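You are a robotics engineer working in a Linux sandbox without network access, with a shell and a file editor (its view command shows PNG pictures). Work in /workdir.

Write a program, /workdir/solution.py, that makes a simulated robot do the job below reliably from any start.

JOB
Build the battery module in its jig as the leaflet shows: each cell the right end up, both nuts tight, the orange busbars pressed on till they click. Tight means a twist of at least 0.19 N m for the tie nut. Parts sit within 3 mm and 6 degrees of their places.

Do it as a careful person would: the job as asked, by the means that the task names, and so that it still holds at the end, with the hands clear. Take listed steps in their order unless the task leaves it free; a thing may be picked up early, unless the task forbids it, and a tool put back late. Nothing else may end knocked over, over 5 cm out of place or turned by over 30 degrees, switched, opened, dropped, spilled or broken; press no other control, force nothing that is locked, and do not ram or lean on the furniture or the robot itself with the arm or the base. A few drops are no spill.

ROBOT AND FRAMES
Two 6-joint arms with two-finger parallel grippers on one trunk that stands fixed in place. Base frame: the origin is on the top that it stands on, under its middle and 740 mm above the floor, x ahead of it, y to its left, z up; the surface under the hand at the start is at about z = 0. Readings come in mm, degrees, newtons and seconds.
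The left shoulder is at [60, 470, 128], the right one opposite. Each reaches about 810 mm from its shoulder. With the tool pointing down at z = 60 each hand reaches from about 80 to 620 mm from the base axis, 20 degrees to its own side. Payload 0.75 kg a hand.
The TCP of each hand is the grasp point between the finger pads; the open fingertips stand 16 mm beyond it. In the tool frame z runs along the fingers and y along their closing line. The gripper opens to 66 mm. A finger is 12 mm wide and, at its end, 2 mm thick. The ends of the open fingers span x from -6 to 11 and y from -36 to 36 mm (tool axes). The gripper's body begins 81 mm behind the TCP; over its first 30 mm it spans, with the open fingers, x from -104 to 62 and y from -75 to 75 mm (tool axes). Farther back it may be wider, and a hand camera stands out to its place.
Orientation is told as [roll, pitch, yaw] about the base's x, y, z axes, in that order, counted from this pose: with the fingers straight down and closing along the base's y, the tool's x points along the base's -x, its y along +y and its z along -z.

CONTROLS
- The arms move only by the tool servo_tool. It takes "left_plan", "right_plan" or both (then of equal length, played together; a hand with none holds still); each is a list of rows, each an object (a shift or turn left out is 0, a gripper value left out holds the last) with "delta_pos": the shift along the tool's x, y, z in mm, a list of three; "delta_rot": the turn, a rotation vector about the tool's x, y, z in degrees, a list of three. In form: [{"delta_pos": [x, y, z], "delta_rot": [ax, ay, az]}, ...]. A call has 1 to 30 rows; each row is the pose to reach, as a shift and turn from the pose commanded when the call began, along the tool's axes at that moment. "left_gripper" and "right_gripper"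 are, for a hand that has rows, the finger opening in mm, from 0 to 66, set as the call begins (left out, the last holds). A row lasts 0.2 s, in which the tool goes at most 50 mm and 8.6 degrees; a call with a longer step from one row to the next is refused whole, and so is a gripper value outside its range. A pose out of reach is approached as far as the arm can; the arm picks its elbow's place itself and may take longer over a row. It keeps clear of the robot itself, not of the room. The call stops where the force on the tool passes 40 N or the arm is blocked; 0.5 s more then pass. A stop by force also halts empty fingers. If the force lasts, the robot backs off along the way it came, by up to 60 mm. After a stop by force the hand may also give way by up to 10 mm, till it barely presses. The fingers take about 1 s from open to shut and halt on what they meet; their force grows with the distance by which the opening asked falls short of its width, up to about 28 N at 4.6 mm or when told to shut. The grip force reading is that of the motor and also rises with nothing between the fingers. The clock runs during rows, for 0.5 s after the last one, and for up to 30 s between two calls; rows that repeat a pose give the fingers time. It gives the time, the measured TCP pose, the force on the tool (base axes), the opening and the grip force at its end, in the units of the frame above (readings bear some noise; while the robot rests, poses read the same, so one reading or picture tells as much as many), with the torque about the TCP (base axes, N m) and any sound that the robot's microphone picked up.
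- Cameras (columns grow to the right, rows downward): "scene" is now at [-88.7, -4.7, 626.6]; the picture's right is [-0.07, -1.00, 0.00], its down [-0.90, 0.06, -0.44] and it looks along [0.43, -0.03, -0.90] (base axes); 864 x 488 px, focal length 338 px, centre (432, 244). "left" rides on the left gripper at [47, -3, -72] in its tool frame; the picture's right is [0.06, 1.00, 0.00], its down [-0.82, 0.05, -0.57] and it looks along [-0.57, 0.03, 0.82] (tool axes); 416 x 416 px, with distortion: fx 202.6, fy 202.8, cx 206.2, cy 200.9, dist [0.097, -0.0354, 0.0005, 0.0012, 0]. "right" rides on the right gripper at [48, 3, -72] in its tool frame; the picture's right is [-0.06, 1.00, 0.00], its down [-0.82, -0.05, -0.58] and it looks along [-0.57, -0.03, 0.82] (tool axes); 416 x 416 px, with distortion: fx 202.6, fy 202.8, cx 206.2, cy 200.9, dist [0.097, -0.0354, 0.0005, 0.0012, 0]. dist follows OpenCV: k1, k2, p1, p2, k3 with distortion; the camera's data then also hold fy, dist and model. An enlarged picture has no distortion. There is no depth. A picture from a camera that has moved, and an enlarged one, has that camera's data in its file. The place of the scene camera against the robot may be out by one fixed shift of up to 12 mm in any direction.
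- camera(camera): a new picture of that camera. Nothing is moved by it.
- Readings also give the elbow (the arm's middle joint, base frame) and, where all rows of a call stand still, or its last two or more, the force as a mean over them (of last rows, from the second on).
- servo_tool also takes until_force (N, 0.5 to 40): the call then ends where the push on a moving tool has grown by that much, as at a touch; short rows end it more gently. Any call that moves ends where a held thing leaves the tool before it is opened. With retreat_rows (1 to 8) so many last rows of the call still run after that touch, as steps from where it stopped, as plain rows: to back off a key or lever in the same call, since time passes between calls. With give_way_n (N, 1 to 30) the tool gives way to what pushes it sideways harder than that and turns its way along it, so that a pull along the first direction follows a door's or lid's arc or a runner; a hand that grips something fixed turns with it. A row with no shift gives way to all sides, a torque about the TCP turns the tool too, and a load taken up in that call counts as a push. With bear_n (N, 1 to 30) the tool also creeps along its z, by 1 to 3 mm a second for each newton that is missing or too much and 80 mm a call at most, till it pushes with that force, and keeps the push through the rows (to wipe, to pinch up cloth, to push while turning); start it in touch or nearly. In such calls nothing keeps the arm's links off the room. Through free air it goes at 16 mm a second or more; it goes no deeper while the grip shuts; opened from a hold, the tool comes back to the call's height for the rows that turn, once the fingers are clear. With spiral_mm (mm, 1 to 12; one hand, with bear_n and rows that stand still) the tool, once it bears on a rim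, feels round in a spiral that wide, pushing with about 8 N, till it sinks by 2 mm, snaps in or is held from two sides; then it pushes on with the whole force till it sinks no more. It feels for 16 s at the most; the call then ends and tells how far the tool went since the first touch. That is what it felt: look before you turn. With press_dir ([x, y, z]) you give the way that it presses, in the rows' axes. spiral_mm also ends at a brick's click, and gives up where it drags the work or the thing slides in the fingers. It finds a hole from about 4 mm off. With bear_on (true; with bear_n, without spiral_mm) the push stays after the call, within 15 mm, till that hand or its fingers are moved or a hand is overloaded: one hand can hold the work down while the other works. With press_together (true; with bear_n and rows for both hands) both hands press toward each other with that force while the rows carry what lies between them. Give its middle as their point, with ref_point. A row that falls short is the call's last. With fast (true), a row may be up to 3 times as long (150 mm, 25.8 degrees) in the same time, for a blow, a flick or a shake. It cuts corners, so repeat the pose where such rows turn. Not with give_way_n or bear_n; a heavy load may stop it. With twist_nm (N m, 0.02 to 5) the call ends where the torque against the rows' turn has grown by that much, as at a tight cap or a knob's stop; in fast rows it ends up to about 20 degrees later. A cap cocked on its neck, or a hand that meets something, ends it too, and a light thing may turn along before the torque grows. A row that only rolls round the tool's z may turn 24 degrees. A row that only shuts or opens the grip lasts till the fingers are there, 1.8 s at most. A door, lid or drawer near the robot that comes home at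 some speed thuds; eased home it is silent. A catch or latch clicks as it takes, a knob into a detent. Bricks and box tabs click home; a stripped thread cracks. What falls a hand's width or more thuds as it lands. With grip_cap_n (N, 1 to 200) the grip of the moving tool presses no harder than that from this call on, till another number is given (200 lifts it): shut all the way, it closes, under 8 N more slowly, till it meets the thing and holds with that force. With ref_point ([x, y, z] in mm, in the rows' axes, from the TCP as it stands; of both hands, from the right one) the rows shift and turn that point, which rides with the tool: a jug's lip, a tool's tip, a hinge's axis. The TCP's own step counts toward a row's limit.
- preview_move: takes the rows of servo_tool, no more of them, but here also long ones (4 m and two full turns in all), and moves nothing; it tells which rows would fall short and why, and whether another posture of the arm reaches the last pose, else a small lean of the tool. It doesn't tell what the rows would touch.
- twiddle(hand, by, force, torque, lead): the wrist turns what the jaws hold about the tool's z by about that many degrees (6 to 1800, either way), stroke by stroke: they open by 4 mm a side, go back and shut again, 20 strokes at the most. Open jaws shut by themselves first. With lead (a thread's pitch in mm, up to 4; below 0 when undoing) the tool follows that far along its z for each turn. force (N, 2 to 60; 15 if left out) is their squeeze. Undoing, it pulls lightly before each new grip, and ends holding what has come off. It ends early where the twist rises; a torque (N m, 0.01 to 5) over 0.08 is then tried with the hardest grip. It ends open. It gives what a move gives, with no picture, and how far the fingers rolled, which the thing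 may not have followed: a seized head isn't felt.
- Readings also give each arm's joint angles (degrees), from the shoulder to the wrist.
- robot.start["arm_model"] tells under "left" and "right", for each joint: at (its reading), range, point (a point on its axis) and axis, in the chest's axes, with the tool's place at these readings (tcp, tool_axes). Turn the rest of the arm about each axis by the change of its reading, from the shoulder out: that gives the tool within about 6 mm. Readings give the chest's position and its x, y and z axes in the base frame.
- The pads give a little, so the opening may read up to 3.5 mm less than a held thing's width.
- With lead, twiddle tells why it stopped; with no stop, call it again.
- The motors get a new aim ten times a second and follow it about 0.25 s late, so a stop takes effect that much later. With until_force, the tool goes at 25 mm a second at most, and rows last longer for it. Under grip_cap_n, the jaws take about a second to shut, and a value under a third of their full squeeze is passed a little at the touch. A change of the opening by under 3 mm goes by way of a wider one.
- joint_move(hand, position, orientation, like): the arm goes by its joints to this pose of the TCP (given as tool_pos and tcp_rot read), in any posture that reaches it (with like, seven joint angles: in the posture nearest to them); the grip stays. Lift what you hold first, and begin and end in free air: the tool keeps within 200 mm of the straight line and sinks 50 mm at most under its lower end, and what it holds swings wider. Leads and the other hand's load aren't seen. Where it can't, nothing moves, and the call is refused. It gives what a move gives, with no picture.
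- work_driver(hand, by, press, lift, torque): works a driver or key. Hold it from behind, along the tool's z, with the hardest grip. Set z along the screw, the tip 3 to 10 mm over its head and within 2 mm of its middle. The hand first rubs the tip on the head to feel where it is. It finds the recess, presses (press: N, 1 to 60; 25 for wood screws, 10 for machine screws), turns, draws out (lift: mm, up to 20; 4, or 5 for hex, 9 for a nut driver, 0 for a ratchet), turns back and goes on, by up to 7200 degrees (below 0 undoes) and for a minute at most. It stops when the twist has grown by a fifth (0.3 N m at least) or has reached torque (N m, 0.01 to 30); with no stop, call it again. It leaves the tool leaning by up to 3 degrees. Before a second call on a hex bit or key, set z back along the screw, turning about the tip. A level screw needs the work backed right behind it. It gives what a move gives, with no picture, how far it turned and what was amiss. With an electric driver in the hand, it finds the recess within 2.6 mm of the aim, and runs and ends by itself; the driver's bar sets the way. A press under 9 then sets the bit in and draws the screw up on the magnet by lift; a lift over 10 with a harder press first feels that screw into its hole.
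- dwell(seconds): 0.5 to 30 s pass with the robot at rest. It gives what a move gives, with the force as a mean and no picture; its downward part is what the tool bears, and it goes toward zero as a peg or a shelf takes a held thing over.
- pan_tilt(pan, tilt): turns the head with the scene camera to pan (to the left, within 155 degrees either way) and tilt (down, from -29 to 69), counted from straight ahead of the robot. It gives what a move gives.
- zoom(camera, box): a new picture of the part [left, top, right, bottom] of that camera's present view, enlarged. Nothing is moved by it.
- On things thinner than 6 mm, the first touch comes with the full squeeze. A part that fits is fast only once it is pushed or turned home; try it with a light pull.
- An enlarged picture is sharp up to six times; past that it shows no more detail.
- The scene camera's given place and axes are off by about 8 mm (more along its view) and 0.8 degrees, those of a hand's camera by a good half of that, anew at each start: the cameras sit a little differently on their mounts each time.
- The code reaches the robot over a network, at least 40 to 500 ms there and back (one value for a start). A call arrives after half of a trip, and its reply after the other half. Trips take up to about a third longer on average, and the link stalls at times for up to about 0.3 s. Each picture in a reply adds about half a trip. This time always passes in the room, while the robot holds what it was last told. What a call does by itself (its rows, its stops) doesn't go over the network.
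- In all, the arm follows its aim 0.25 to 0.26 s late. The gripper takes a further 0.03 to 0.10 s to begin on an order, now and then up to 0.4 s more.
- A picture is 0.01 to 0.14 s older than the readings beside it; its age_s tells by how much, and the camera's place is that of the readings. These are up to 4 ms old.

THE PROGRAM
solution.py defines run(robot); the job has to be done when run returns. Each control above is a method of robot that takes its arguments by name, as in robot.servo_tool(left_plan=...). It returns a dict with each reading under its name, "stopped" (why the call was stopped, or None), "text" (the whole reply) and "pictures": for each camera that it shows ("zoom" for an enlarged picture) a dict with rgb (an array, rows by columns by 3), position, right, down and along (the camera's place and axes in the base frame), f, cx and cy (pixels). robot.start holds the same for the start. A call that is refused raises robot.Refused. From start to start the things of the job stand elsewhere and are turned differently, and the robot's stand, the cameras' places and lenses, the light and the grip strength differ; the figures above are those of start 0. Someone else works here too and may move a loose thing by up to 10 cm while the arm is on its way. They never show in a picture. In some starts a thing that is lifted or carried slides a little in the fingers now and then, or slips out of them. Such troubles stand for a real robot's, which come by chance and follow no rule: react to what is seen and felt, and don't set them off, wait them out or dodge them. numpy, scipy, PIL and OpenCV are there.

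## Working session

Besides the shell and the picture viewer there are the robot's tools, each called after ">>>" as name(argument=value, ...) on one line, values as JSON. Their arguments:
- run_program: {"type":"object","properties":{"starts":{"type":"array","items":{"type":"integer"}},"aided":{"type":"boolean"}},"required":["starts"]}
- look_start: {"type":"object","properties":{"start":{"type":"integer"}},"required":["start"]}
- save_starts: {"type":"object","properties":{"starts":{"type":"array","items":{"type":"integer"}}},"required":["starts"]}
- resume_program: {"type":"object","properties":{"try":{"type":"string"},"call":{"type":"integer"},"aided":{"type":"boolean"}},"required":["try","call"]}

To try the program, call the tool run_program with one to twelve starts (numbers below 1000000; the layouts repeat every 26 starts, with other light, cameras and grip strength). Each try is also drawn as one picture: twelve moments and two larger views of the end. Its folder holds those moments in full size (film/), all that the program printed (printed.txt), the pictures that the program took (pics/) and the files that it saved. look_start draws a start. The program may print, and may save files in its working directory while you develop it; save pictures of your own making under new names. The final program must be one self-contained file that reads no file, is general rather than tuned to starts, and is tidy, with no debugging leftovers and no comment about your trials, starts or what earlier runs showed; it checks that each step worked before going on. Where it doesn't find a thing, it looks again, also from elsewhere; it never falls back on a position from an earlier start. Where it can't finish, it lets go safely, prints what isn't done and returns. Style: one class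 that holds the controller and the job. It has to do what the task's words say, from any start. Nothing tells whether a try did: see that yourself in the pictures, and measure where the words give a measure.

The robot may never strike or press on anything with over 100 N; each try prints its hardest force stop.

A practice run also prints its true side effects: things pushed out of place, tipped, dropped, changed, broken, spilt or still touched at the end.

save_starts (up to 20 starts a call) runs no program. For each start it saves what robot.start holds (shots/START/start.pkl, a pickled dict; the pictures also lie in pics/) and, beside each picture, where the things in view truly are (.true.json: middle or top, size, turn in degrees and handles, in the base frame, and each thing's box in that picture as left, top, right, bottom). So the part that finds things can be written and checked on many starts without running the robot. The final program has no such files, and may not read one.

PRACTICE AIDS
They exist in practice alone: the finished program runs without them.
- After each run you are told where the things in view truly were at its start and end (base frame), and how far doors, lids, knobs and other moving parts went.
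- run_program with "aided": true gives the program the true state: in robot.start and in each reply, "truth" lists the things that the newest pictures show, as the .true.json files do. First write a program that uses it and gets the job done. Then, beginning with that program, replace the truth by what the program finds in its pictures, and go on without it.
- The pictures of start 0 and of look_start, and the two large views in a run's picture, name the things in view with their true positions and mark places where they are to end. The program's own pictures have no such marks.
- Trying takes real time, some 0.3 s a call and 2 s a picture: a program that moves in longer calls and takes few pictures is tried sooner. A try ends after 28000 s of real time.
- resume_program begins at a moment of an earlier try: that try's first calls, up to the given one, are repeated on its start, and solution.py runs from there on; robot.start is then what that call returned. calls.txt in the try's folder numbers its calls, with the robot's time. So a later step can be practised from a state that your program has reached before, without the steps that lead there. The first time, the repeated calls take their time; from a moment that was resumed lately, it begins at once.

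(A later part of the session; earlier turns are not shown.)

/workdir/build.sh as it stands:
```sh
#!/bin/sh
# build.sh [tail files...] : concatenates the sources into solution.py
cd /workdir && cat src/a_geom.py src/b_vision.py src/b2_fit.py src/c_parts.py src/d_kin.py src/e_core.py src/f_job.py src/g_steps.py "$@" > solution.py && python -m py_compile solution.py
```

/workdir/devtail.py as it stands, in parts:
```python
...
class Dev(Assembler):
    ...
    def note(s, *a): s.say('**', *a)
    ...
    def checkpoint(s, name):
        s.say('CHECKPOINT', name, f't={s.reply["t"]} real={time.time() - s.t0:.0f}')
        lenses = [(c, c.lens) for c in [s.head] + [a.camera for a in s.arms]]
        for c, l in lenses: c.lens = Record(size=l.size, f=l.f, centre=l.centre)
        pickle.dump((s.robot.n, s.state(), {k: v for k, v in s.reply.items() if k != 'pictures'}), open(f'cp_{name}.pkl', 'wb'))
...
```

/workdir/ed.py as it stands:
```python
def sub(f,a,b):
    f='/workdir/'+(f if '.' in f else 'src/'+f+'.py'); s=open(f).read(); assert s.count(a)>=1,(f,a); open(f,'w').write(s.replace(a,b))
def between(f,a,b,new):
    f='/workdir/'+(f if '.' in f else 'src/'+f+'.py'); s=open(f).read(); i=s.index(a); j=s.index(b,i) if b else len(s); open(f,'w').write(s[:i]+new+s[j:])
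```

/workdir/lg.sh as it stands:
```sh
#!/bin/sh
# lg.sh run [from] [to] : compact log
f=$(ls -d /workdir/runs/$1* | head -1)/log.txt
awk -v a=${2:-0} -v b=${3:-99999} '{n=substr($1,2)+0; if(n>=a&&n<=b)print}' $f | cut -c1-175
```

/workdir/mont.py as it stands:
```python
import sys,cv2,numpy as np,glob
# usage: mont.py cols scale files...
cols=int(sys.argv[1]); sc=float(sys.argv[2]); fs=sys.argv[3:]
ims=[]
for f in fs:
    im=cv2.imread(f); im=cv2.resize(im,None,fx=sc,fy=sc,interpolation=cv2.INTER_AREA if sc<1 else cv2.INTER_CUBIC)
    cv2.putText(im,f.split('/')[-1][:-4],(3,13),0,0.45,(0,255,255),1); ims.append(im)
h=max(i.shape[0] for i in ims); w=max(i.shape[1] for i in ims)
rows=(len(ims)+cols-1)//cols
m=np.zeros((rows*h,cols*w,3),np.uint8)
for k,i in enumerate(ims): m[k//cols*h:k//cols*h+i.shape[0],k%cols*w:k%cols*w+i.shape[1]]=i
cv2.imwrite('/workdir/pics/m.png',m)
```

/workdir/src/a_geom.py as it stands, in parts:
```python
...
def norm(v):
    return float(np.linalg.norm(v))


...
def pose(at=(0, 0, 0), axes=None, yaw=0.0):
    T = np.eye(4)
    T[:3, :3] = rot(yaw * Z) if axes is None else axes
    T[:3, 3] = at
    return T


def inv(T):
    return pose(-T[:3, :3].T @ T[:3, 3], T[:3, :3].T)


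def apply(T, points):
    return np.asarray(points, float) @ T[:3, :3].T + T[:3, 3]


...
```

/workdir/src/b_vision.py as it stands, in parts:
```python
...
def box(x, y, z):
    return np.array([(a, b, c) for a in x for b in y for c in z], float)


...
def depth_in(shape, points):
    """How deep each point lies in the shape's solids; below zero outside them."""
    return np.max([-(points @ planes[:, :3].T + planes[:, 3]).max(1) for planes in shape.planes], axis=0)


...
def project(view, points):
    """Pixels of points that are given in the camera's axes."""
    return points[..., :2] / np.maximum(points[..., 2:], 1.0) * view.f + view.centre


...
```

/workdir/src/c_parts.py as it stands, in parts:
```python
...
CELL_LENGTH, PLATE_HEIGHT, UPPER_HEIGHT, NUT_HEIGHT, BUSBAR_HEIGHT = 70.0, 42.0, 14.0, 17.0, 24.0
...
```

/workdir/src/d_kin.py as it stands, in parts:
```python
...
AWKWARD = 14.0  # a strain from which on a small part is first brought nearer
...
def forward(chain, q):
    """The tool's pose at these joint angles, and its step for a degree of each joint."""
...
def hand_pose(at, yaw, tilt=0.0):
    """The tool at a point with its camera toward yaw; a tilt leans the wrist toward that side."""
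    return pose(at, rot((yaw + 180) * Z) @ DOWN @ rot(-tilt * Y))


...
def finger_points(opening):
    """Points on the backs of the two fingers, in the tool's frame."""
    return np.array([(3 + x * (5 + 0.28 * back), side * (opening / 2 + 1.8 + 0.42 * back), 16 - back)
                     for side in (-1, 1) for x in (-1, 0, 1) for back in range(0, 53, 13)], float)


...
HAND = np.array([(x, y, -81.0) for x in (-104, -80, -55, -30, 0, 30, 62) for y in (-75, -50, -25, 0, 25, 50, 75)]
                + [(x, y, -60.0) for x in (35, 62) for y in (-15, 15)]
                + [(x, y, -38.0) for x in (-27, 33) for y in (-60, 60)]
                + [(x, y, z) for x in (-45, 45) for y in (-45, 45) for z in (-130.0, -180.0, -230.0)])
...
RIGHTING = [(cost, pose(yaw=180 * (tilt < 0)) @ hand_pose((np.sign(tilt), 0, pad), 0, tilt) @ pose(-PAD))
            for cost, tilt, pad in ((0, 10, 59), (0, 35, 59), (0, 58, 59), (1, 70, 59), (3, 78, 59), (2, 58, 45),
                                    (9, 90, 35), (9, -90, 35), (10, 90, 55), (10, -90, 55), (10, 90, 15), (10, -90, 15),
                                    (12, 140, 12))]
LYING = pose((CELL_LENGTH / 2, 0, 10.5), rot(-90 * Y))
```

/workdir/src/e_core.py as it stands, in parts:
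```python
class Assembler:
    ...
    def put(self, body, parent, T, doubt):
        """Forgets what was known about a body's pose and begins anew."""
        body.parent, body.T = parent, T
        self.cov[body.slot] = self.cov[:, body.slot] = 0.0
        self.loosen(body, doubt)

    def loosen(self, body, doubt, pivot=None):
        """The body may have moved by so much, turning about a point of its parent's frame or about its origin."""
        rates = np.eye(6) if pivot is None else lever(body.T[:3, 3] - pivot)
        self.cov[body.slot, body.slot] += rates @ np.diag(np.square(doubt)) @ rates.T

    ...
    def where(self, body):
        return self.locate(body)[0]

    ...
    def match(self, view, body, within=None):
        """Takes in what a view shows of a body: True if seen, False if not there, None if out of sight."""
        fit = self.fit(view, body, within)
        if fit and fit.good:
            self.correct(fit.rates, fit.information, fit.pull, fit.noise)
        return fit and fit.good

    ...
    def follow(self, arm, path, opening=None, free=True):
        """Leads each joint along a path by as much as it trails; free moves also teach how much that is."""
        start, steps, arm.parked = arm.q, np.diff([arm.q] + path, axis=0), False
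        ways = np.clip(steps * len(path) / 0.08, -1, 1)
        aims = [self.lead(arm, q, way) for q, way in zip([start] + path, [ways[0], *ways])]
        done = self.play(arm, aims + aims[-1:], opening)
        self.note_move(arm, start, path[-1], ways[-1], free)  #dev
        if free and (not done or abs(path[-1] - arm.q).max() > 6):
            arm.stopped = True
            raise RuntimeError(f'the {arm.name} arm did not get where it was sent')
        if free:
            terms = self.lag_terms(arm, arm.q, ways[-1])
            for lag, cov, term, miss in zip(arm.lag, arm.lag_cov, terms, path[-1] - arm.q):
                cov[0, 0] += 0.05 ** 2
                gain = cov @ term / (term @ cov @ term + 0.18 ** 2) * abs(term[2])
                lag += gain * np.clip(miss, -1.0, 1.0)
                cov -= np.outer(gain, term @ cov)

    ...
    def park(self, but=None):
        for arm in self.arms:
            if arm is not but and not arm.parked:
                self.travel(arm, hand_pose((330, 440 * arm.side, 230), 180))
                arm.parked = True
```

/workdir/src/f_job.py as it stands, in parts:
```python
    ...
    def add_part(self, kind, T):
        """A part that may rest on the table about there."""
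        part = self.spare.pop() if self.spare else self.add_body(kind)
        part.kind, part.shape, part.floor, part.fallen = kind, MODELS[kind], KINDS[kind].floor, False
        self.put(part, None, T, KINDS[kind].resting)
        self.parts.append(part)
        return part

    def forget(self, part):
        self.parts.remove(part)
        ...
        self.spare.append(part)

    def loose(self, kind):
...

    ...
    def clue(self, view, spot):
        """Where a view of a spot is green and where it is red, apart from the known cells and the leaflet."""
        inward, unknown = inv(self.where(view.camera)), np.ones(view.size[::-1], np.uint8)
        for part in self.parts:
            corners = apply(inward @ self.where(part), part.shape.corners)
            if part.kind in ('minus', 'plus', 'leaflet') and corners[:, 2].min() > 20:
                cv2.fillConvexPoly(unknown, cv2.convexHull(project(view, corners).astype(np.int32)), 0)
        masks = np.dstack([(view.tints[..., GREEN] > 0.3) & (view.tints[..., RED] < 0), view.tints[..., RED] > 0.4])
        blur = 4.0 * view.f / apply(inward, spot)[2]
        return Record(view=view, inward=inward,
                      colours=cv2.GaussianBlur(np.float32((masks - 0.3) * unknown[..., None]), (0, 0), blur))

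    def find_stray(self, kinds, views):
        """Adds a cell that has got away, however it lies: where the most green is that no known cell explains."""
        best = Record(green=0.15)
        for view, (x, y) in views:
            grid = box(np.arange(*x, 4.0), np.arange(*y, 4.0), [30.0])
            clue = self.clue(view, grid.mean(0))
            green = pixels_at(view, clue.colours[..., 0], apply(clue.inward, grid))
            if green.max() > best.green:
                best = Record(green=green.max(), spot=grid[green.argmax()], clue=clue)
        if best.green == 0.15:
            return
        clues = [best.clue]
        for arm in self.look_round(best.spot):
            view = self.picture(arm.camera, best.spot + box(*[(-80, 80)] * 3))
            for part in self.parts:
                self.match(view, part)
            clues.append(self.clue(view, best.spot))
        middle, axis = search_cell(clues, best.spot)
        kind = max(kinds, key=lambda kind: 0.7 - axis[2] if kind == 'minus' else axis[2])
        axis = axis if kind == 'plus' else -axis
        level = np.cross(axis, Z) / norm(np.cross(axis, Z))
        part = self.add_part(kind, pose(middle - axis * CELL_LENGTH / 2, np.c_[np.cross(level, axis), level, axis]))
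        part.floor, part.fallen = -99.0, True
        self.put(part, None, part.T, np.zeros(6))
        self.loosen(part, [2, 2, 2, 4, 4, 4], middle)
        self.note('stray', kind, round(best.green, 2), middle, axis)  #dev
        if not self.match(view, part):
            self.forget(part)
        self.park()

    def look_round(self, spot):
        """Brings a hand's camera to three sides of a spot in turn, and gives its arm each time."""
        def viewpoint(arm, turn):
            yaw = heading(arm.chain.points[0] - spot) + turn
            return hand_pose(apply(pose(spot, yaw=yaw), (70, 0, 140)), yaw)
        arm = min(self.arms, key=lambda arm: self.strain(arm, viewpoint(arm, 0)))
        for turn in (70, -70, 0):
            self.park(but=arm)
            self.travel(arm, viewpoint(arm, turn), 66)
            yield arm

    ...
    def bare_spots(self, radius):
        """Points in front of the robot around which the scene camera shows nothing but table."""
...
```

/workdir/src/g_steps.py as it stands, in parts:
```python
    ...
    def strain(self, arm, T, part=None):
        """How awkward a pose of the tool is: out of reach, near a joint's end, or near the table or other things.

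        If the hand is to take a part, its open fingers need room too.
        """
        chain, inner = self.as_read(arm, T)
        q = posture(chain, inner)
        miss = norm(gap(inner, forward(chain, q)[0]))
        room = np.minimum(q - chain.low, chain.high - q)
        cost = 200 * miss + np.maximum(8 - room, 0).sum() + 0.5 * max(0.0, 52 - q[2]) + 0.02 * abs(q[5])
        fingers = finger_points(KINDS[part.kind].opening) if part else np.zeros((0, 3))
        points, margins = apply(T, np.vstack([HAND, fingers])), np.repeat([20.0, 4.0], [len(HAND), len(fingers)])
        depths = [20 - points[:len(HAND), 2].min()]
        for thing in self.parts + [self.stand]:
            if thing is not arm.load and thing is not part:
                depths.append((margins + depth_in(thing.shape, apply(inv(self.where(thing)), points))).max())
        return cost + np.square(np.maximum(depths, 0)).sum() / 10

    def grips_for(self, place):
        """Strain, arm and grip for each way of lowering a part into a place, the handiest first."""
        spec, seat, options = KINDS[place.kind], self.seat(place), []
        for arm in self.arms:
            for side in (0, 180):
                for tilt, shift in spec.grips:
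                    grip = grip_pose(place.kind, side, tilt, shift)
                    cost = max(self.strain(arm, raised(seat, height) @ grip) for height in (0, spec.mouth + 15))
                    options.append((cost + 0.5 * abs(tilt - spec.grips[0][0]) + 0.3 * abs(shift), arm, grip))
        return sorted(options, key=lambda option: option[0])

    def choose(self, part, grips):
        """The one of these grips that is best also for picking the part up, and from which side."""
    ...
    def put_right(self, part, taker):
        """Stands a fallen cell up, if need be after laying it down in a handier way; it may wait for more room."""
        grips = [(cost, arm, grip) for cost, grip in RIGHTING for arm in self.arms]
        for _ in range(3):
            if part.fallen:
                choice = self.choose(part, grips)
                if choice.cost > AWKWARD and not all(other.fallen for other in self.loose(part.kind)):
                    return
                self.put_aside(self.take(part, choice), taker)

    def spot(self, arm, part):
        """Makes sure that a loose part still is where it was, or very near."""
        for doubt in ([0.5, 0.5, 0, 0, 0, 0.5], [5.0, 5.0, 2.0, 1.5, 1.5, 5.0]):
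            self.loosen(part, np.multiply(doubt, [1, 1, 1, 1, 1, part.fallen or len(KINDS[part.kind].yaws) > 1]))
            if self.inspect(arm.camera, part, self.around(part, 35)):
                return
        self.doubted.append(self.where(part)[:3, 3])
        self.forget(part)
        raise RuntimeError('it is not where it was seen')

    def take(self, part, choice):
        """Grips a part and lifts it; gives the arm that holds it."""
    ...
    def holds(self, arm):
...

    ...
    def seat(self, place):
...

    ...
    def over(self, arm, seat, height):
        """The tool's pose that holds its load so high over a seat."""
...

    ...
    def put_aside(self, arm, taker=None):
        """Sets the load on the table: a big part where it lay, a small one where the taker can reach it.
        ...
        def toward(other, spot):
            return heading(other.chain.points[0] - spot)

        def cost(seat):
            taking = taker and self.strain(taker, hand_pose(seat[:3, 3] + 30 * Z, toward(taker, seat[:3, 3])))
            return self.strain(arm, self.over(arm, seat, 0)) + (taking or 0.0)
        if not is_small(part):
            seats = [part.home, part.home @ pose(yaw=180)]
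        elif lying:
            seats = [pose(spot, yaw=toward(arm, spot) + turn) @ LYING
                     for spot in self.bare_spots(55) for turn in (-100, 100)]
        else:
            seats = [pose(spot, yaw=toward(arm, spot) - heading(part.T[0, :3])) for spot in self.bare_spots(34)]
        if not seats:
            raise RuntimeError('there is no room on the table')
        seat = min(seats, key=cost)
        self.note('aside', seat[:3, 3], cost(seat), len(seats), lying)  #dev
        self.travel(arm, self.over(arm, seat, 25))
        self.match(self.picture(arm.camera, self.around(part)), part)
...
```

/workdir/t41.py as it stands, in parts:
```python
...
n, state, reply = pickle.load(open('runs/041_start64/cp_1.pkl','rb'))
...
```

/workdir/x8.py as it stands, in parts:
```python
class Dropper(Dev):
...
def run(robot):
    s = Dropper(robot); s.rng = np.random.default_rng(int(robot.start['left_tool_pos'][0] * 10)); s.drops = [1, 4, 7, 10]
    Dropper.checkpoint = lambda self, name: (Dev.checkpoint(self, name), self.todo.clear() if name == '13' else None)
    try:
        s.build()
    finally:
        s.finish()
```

```bash
cd /workdir; python - <<'E'
from ed import *
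sub('e_core','''        if free and (not done or abs(path[-1] - arm.q).max() > 6):
            arm.stopped = True
            raise RuntimeError(f'the {arm.name} arm did not get where it was sent')
        if free:
''','''        if free and not done and arm.load and not self.holds(arm):
            raise RuntimeError('it has slipped out of the hand')
        if free and (not done or abs(path[-1] - arm.q).max() > 6):
            arm.stopped = True
            raise RuntimeError(f'the {arm.name} arm did not get where it was sent')
        touching = self.reply[arm.name + '_force'][2] > 11
        if free and touching and forward(arm.chain, arm.q)[0][2, 3] > forward(arm.chain, path[-1])[0][2, 3] + 5:
            raise RuntimeError(f'something is in the way of the {arm.name} hand')
        if free and not touching:
''')
sub('d_kin','''    return np.array([(3 + x * (5 + 0.28 * back), side * (opening / 2 + 1.8 + 0.42 * back), 16 - back)
                     for side in (-1, 1) for x in (-1, 0, 1) for back in range(0, 53, 13)], float)''','''    wedge = [(3 + x * (5 + 0.28 * back), 1.8 + 0.42 * back, 16 - back) for x in (-1, 0, 1) for back in range(0, 53, 13)]
    points = np.vstack([wedge, box((-27, -7, 13, 33), (6, 27), (-38, -58))]) + opening / 2 * Y
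    return np.vstack([points, points * (1, -1, 1)])''')
between('g_steps','        points, margins = apply(T, np.vstack([HAND, fingers]))','    def grips_for(','''        points = apply(T, np.vstack([HAND, fingers]))
        cost += max(0.0, 20 - points[:len(HAND), 2].min()) ** 2 / 10
        for thing in self.parts + [self.stand]:
            if thing is not arm.load and thing is not part:
                by_hand, by_fingers = np.split(depth_in(thing.shape, apply(inv(self.where(thing)), points)), [len(HAND)])
                cost += (20 + by_hand).max(initial=0) ** 2 / 10 + (3 + by_fingers).max(initial=0) ** 2 / 3
        return cost

''')
between('f_job','''        axis = axis if kind == 'plus' else -axis''','''    def look_round(''','''        for up in (axis, -axis) if kind == 'plus' else (-axis, axis):
            level = np.cross(up, Z) / norm(np.cross(up, Z))
            part = self.add_part(kind, np.eye(4))
            self.put(part, None, pose(middle - up * CELL_LENGTH / 2, np.c_[np.cross(level, up), level, up]), np.zeros(6))
            self.loosen(part, [3, 3, 7, 5, 5, 5], middle)
            part.floor, part.fallen = part.floor if abs(up[2]) > 0.7 else -99.0, up[2] < 0.95
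            self.note('stray', kind, round(best.green, 2), middle, up)  #dev
            if self.match(view, part):
                self.match(best.clue.view, part)
                break
            self.forget(part)
        self.park()

''')
sub('f_job','''                cv2.fillConvexPoly(unknown, cv2.convexHull(project(view, corners).astype(np.int32)), 0)
''','''                cv2.fillConvexPoly(unknown, cv2.convexHull(project(view, corners).astype(np.int32)), 0)
        unknown = cv2.erode(unknown, np.ones((7, 7), np.uint8))
''')
sub('g_steps','''            taking = taker and self.strain(taker, hand_pose(seat[:3, 3] + 30 * Z, toward(taker, seat[:3, 3])))
            return self.strain(arm, self.over(arm, seat, 0)) + (taking or 0.0)
''','''            taking = 0.0
            if lying:
                taking = self.strain(arm, seat @ RIGHTING[0][1])
            elif taker:
                taking = self.strain(taker, hand_pose(seat[:3, 3] + 30 * Z, toward(taker, seat[:3, 3])))
            return self.strain(arm, self.over(arm, seat, 0)) + taking
''')
sub('g_steps','''            seats = [pose(spot, yaw=toward(arm, spot) + turn) @ LYING
                     for spot in self.bare_spots(55) for turn in (-100, 100)]''','''            seats = [pose(spot, yaw=yaw) @ LYING for spot in self.bare_spots(50)[::2] for yaw in range(0, 360, 45)]''')
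sub('d_kin',"((0, 10, 59), (0, 35, 59), (0, 58, 59), (1, 70, 59),","((0, 58, 59), (0, 35, 59), (0, 10, 59), (1, 70, 59),")
between('g_steps','''        grips = [(cost, arm, grip) for cost, grip in RIGHTING for arm in self.arms]''','''    def spot(''','''        for options in (RIGHTING, RIGHTING[:6]):
            if part.fallen:
                choice = self.choose(part, [(cost, arm, grip) for cost, grip in options for arm in self.arms])
                if choice.cost > AWKWARD and not all(other.fallen for other in self.loose(part.kind)):
                    return
                self.put_aside(self.take(part, choice), taker)

''')
E
sed -n '/def put_right/,/def spot/p' src/g_steps.py; ./build.sh devtail.py x8.py; python t41.py; python crop.py 045_start82 3 130 116:minus 341:minus 351:minus 319:minus 229:minus 305:minus 2>&1 | tail -1; ls runs/045_start82/v | sed -n '/030[0-9]/p;/031[0-9]/p;/032[0-9]/p' | tr '\n' ' '
```

```text
    def put_right(self, part, taker):
        """Stands a fallen cell up, if need be after laying it down in a handier way; it may wait for more room."""
        for options in (RIGHTING, RIGHTING[:6]):
            if part.fallen:
                choice = self.choose(part, [(cost, arm, grip) for cost, grip in options for arm in self.arms])
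                if choice.cost > AWKWARD and not all(other.fallen for other in self.loose(part.kind)):
                    return
                self.put_aside(self.take(part, choice), taker)

    def spot(self, arm, part):
choice minus left 6.7 0.6 100 [  0.01  -0.    69.31  -0.   -14.    -0.  ]
1.8125784397125244
choice minus left 11.1 0 0 [11.  -0.  12.5  0.  90.  -0. ]
    90 [ 1. -0. 15.] 0.9
choice minus left 16.8 0 0 [ 10.26  -0.    63.52 113.28  -0.   139.89]
    78 [ 1.  0. 59.] 0.3
choice minus left 2.2 0 0 [  9.54  -0.    64.77 103.24  -0.   147.45]
    70 [ 1.  0. 59.] 0.1
choice minus left 25.4 0 0 [ 11.    -0.    17.5  127.28  -0.   127.28]
    90 [ 1.  0. 15.] 0.5
choice minus left 36.5 0 0 [11.  -0.  12.5  0.  90.  -0. ]
    90 [ 1. -0. 15.] 0.5
choice minus left 36.5 0 0 [ 11.    -0.    57.5  127.28  -0.   127.28]
    90 [ 1.  0. 55.] 0.4
choice minus left 42.6 0 0 [ 10.26  -0.    63.52 113.28  -0.   139.89]
    78 [ 1.  0. 59.] 0.3
KeyError: 319
0300.jpg 0303.jpg 0307.jpg 0309.jpg 0326.jpg 0327.jpg 0328.jpg 0329.jpg 
```

```bash
cd /workdir; R=runs/045_start82/v; python mont.py 4 0.6 $R/0116.jpg $R/0307.jpg $R/0309.jpg $R/0229.jpg; ./lg.sh 045_start82 303 322 | grep -v "sees p\|sees j\|sees l" | cut -c1-150
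```

```text
[303]    r sees minus23 ok n=80 share=1.00 surp=0.6 step=[-0.23 -0.36  0.5   0.44  0.03  0.06]
[303]    r sees minus24 ok n=22 share=1.00 surp=1.2 step=[ 0.14  0.26  0.24 -0.11  0.09 -0.03]
[303]    r sees minus25 ok n=79 share=1.00 surp=1.7 step=[ 0.13 -0.06 -0.62 -0.   -0.05 -0.  ]
[303]    r sees minus26 ok n=34 share=1.00 surp=0.7 step=[ 0.01  0.12  0.03 -0.06  0.01 -0.04]
[303]    r sees busbar29 ok n=133 share=1.00 surp=2.4 step=[-0.24  0.75 -0.28  0.02  0.03  0.06]
[303]    r sees busbar31 ok n=35 share=1.00 surp=2.4 step=[-0.36  0.59  0.43  0.01 -0.01  0.09]
[303] ** verified True minus [ 0.87 -0.12  0.98 -0.07 -0.71 -0.15] 0.9 1.0
[303] CHECKPOINT 5 t=543.1 real=768
[303] ** choice minus left 39.9 0 20 [11.  -0.  52.5  0.  90.  -0. ]
[304] r move to [ 332.9 -438.4  230. ] err=[ 3.8   1.19 -0.61 -0.03 -0.    0.21] F=[6.9, 1.3, 2.2] g=27.2 
[306] l move to [236.  126.7  90.7] err=[ 1.03  1.18 -1.3   0.03 -0.06  0.35] F=[0.7, -0.8, 3.8] g=33.0 
[307]    l sees minus22 ok n=105 share=0.81 surp=1.8 step=[-0.06 -0.21 -0.07  0.88  1.65 -0.46]
[308] l move to [236.8 126.2  45.4] err=[ 1.02  1.13 -1.43  0.04 -0.02  0.25] F=[-0.2, 1.2, 3.8] g=33.0 
[309]    l sees minus22 ok n=104 share=0.76 surp=1.3 step=[-0.17 -0.3  -0.56 -0.21 -0.13  0.13]
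[310] l move to [235.3 125.3  45.6] err=[-0.06  0.28 -1.09  0.25 -0.09  0.02] F=[3.5, -6.9, -2.7] g=33.0 
[311] l move (contact) to [238.9 119.6  38.1] err=[ 3.5  -5.47 15.96 -2.03 -1.33  0.09] F=[-3.0, 4.3, 26.1] g=33.0 
[312] l move to [239.  119.1  37.7] err=[ 3.61 -5.96 15.54 -2.34 -1.46  0.1 ] F=[-2.0, 4.4, 25.7] g=33.0 
[313] l move to [238.9 119.1  37.7] err=[ 3.51 -5.96 15.53 -2.41 -1.38  0.11] F=[1.4, 0.4, 25.0] g=33.0 
[314] l move to [239.  119.1  37.7] err=[ 3.61 -5.96 15.53 -2.41 -1.38  0.01] F=[-1.4, 2.0, 26.0] g=33.0 
[315] l move to [239.  119.2  37.7] err=[ 3.61 -5.86 15.53 -2.41 -1.38  0.01] F=[-1.0, 2.4, 27.2] g=33.0 
[316] l move to [239.  119.3  37.7] err=[ 3.61 -5.76 15.53 -2.41 -1.38  0.01] F=[-0.1, 2.4, 28.8] g=33.0 
[317] l move to [239.1 119.2  37.8] err=[ 3.61 -5.86 15.63 -2.41 -1.24  0.01] F=[-0.8, 1.4, 32.3] g=33.0 
[318] l move to [239.3 119.4  37.7] err=[ 3.91 -5.66 15.53 -2.27 -1.52 -0.1 ] F=[1.0, -2.2, 35.4] g=33.0 
[319] l move to [239.  119.3  37.8] err=[ 3.61 -5.76 15.63 -2.34 -1.31 -0.1 ] F=[-1.6, 2.5, 35.4] g=33.0 
[320] ** gripped 0.1 26.0 [ 3.65 -5.74 16.06 -2.4  -1.25 -0.09]
[321] l move (contact) to [235.  126.4  67.5] err=[ -4.03   7.11 -14.76   2.78   1.44   0.02] F=[1.3, -0.4, -5.4] g=0.1 
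[321] ** MISHAP a minus-up cell it is not in the hand
```

View /workdir/pics/m.png

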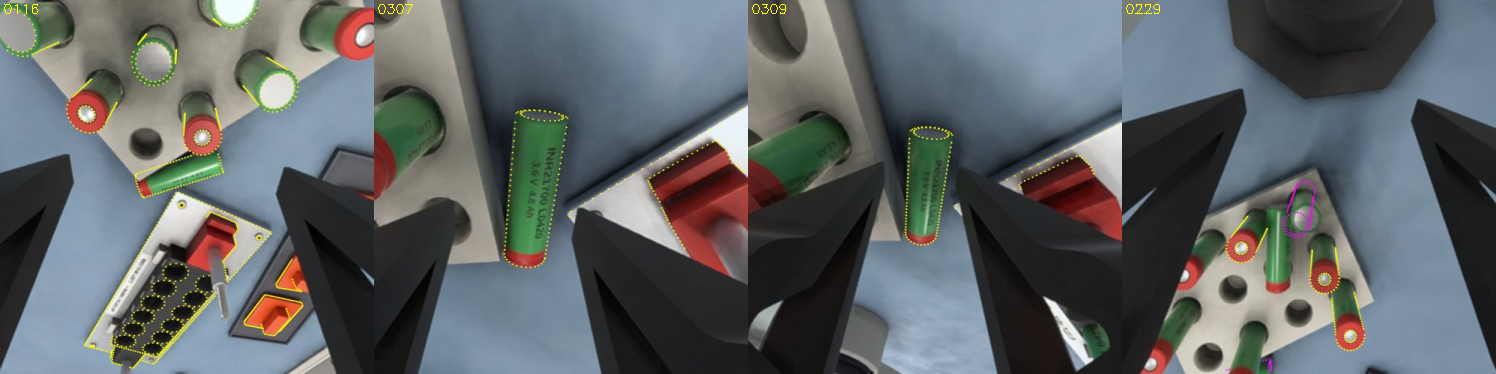

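```bash
cd /workdir; python - <<'E'
from ed import *
sub('x8.py',"s.drops = [1, 4, 7, 10]","s.drops = [int(s.rng.integers(1, 7)), int(s.rng.integers(7, 13))]")
sub('x8.py',"    Dropper.checkpoint = lambda self, name: (Dev.checkpoint(self, name), self.todo.clear() if name == '13' else None)\n","")
E
./build.sh devtail.py x8.py
```

```text
(no output)
```

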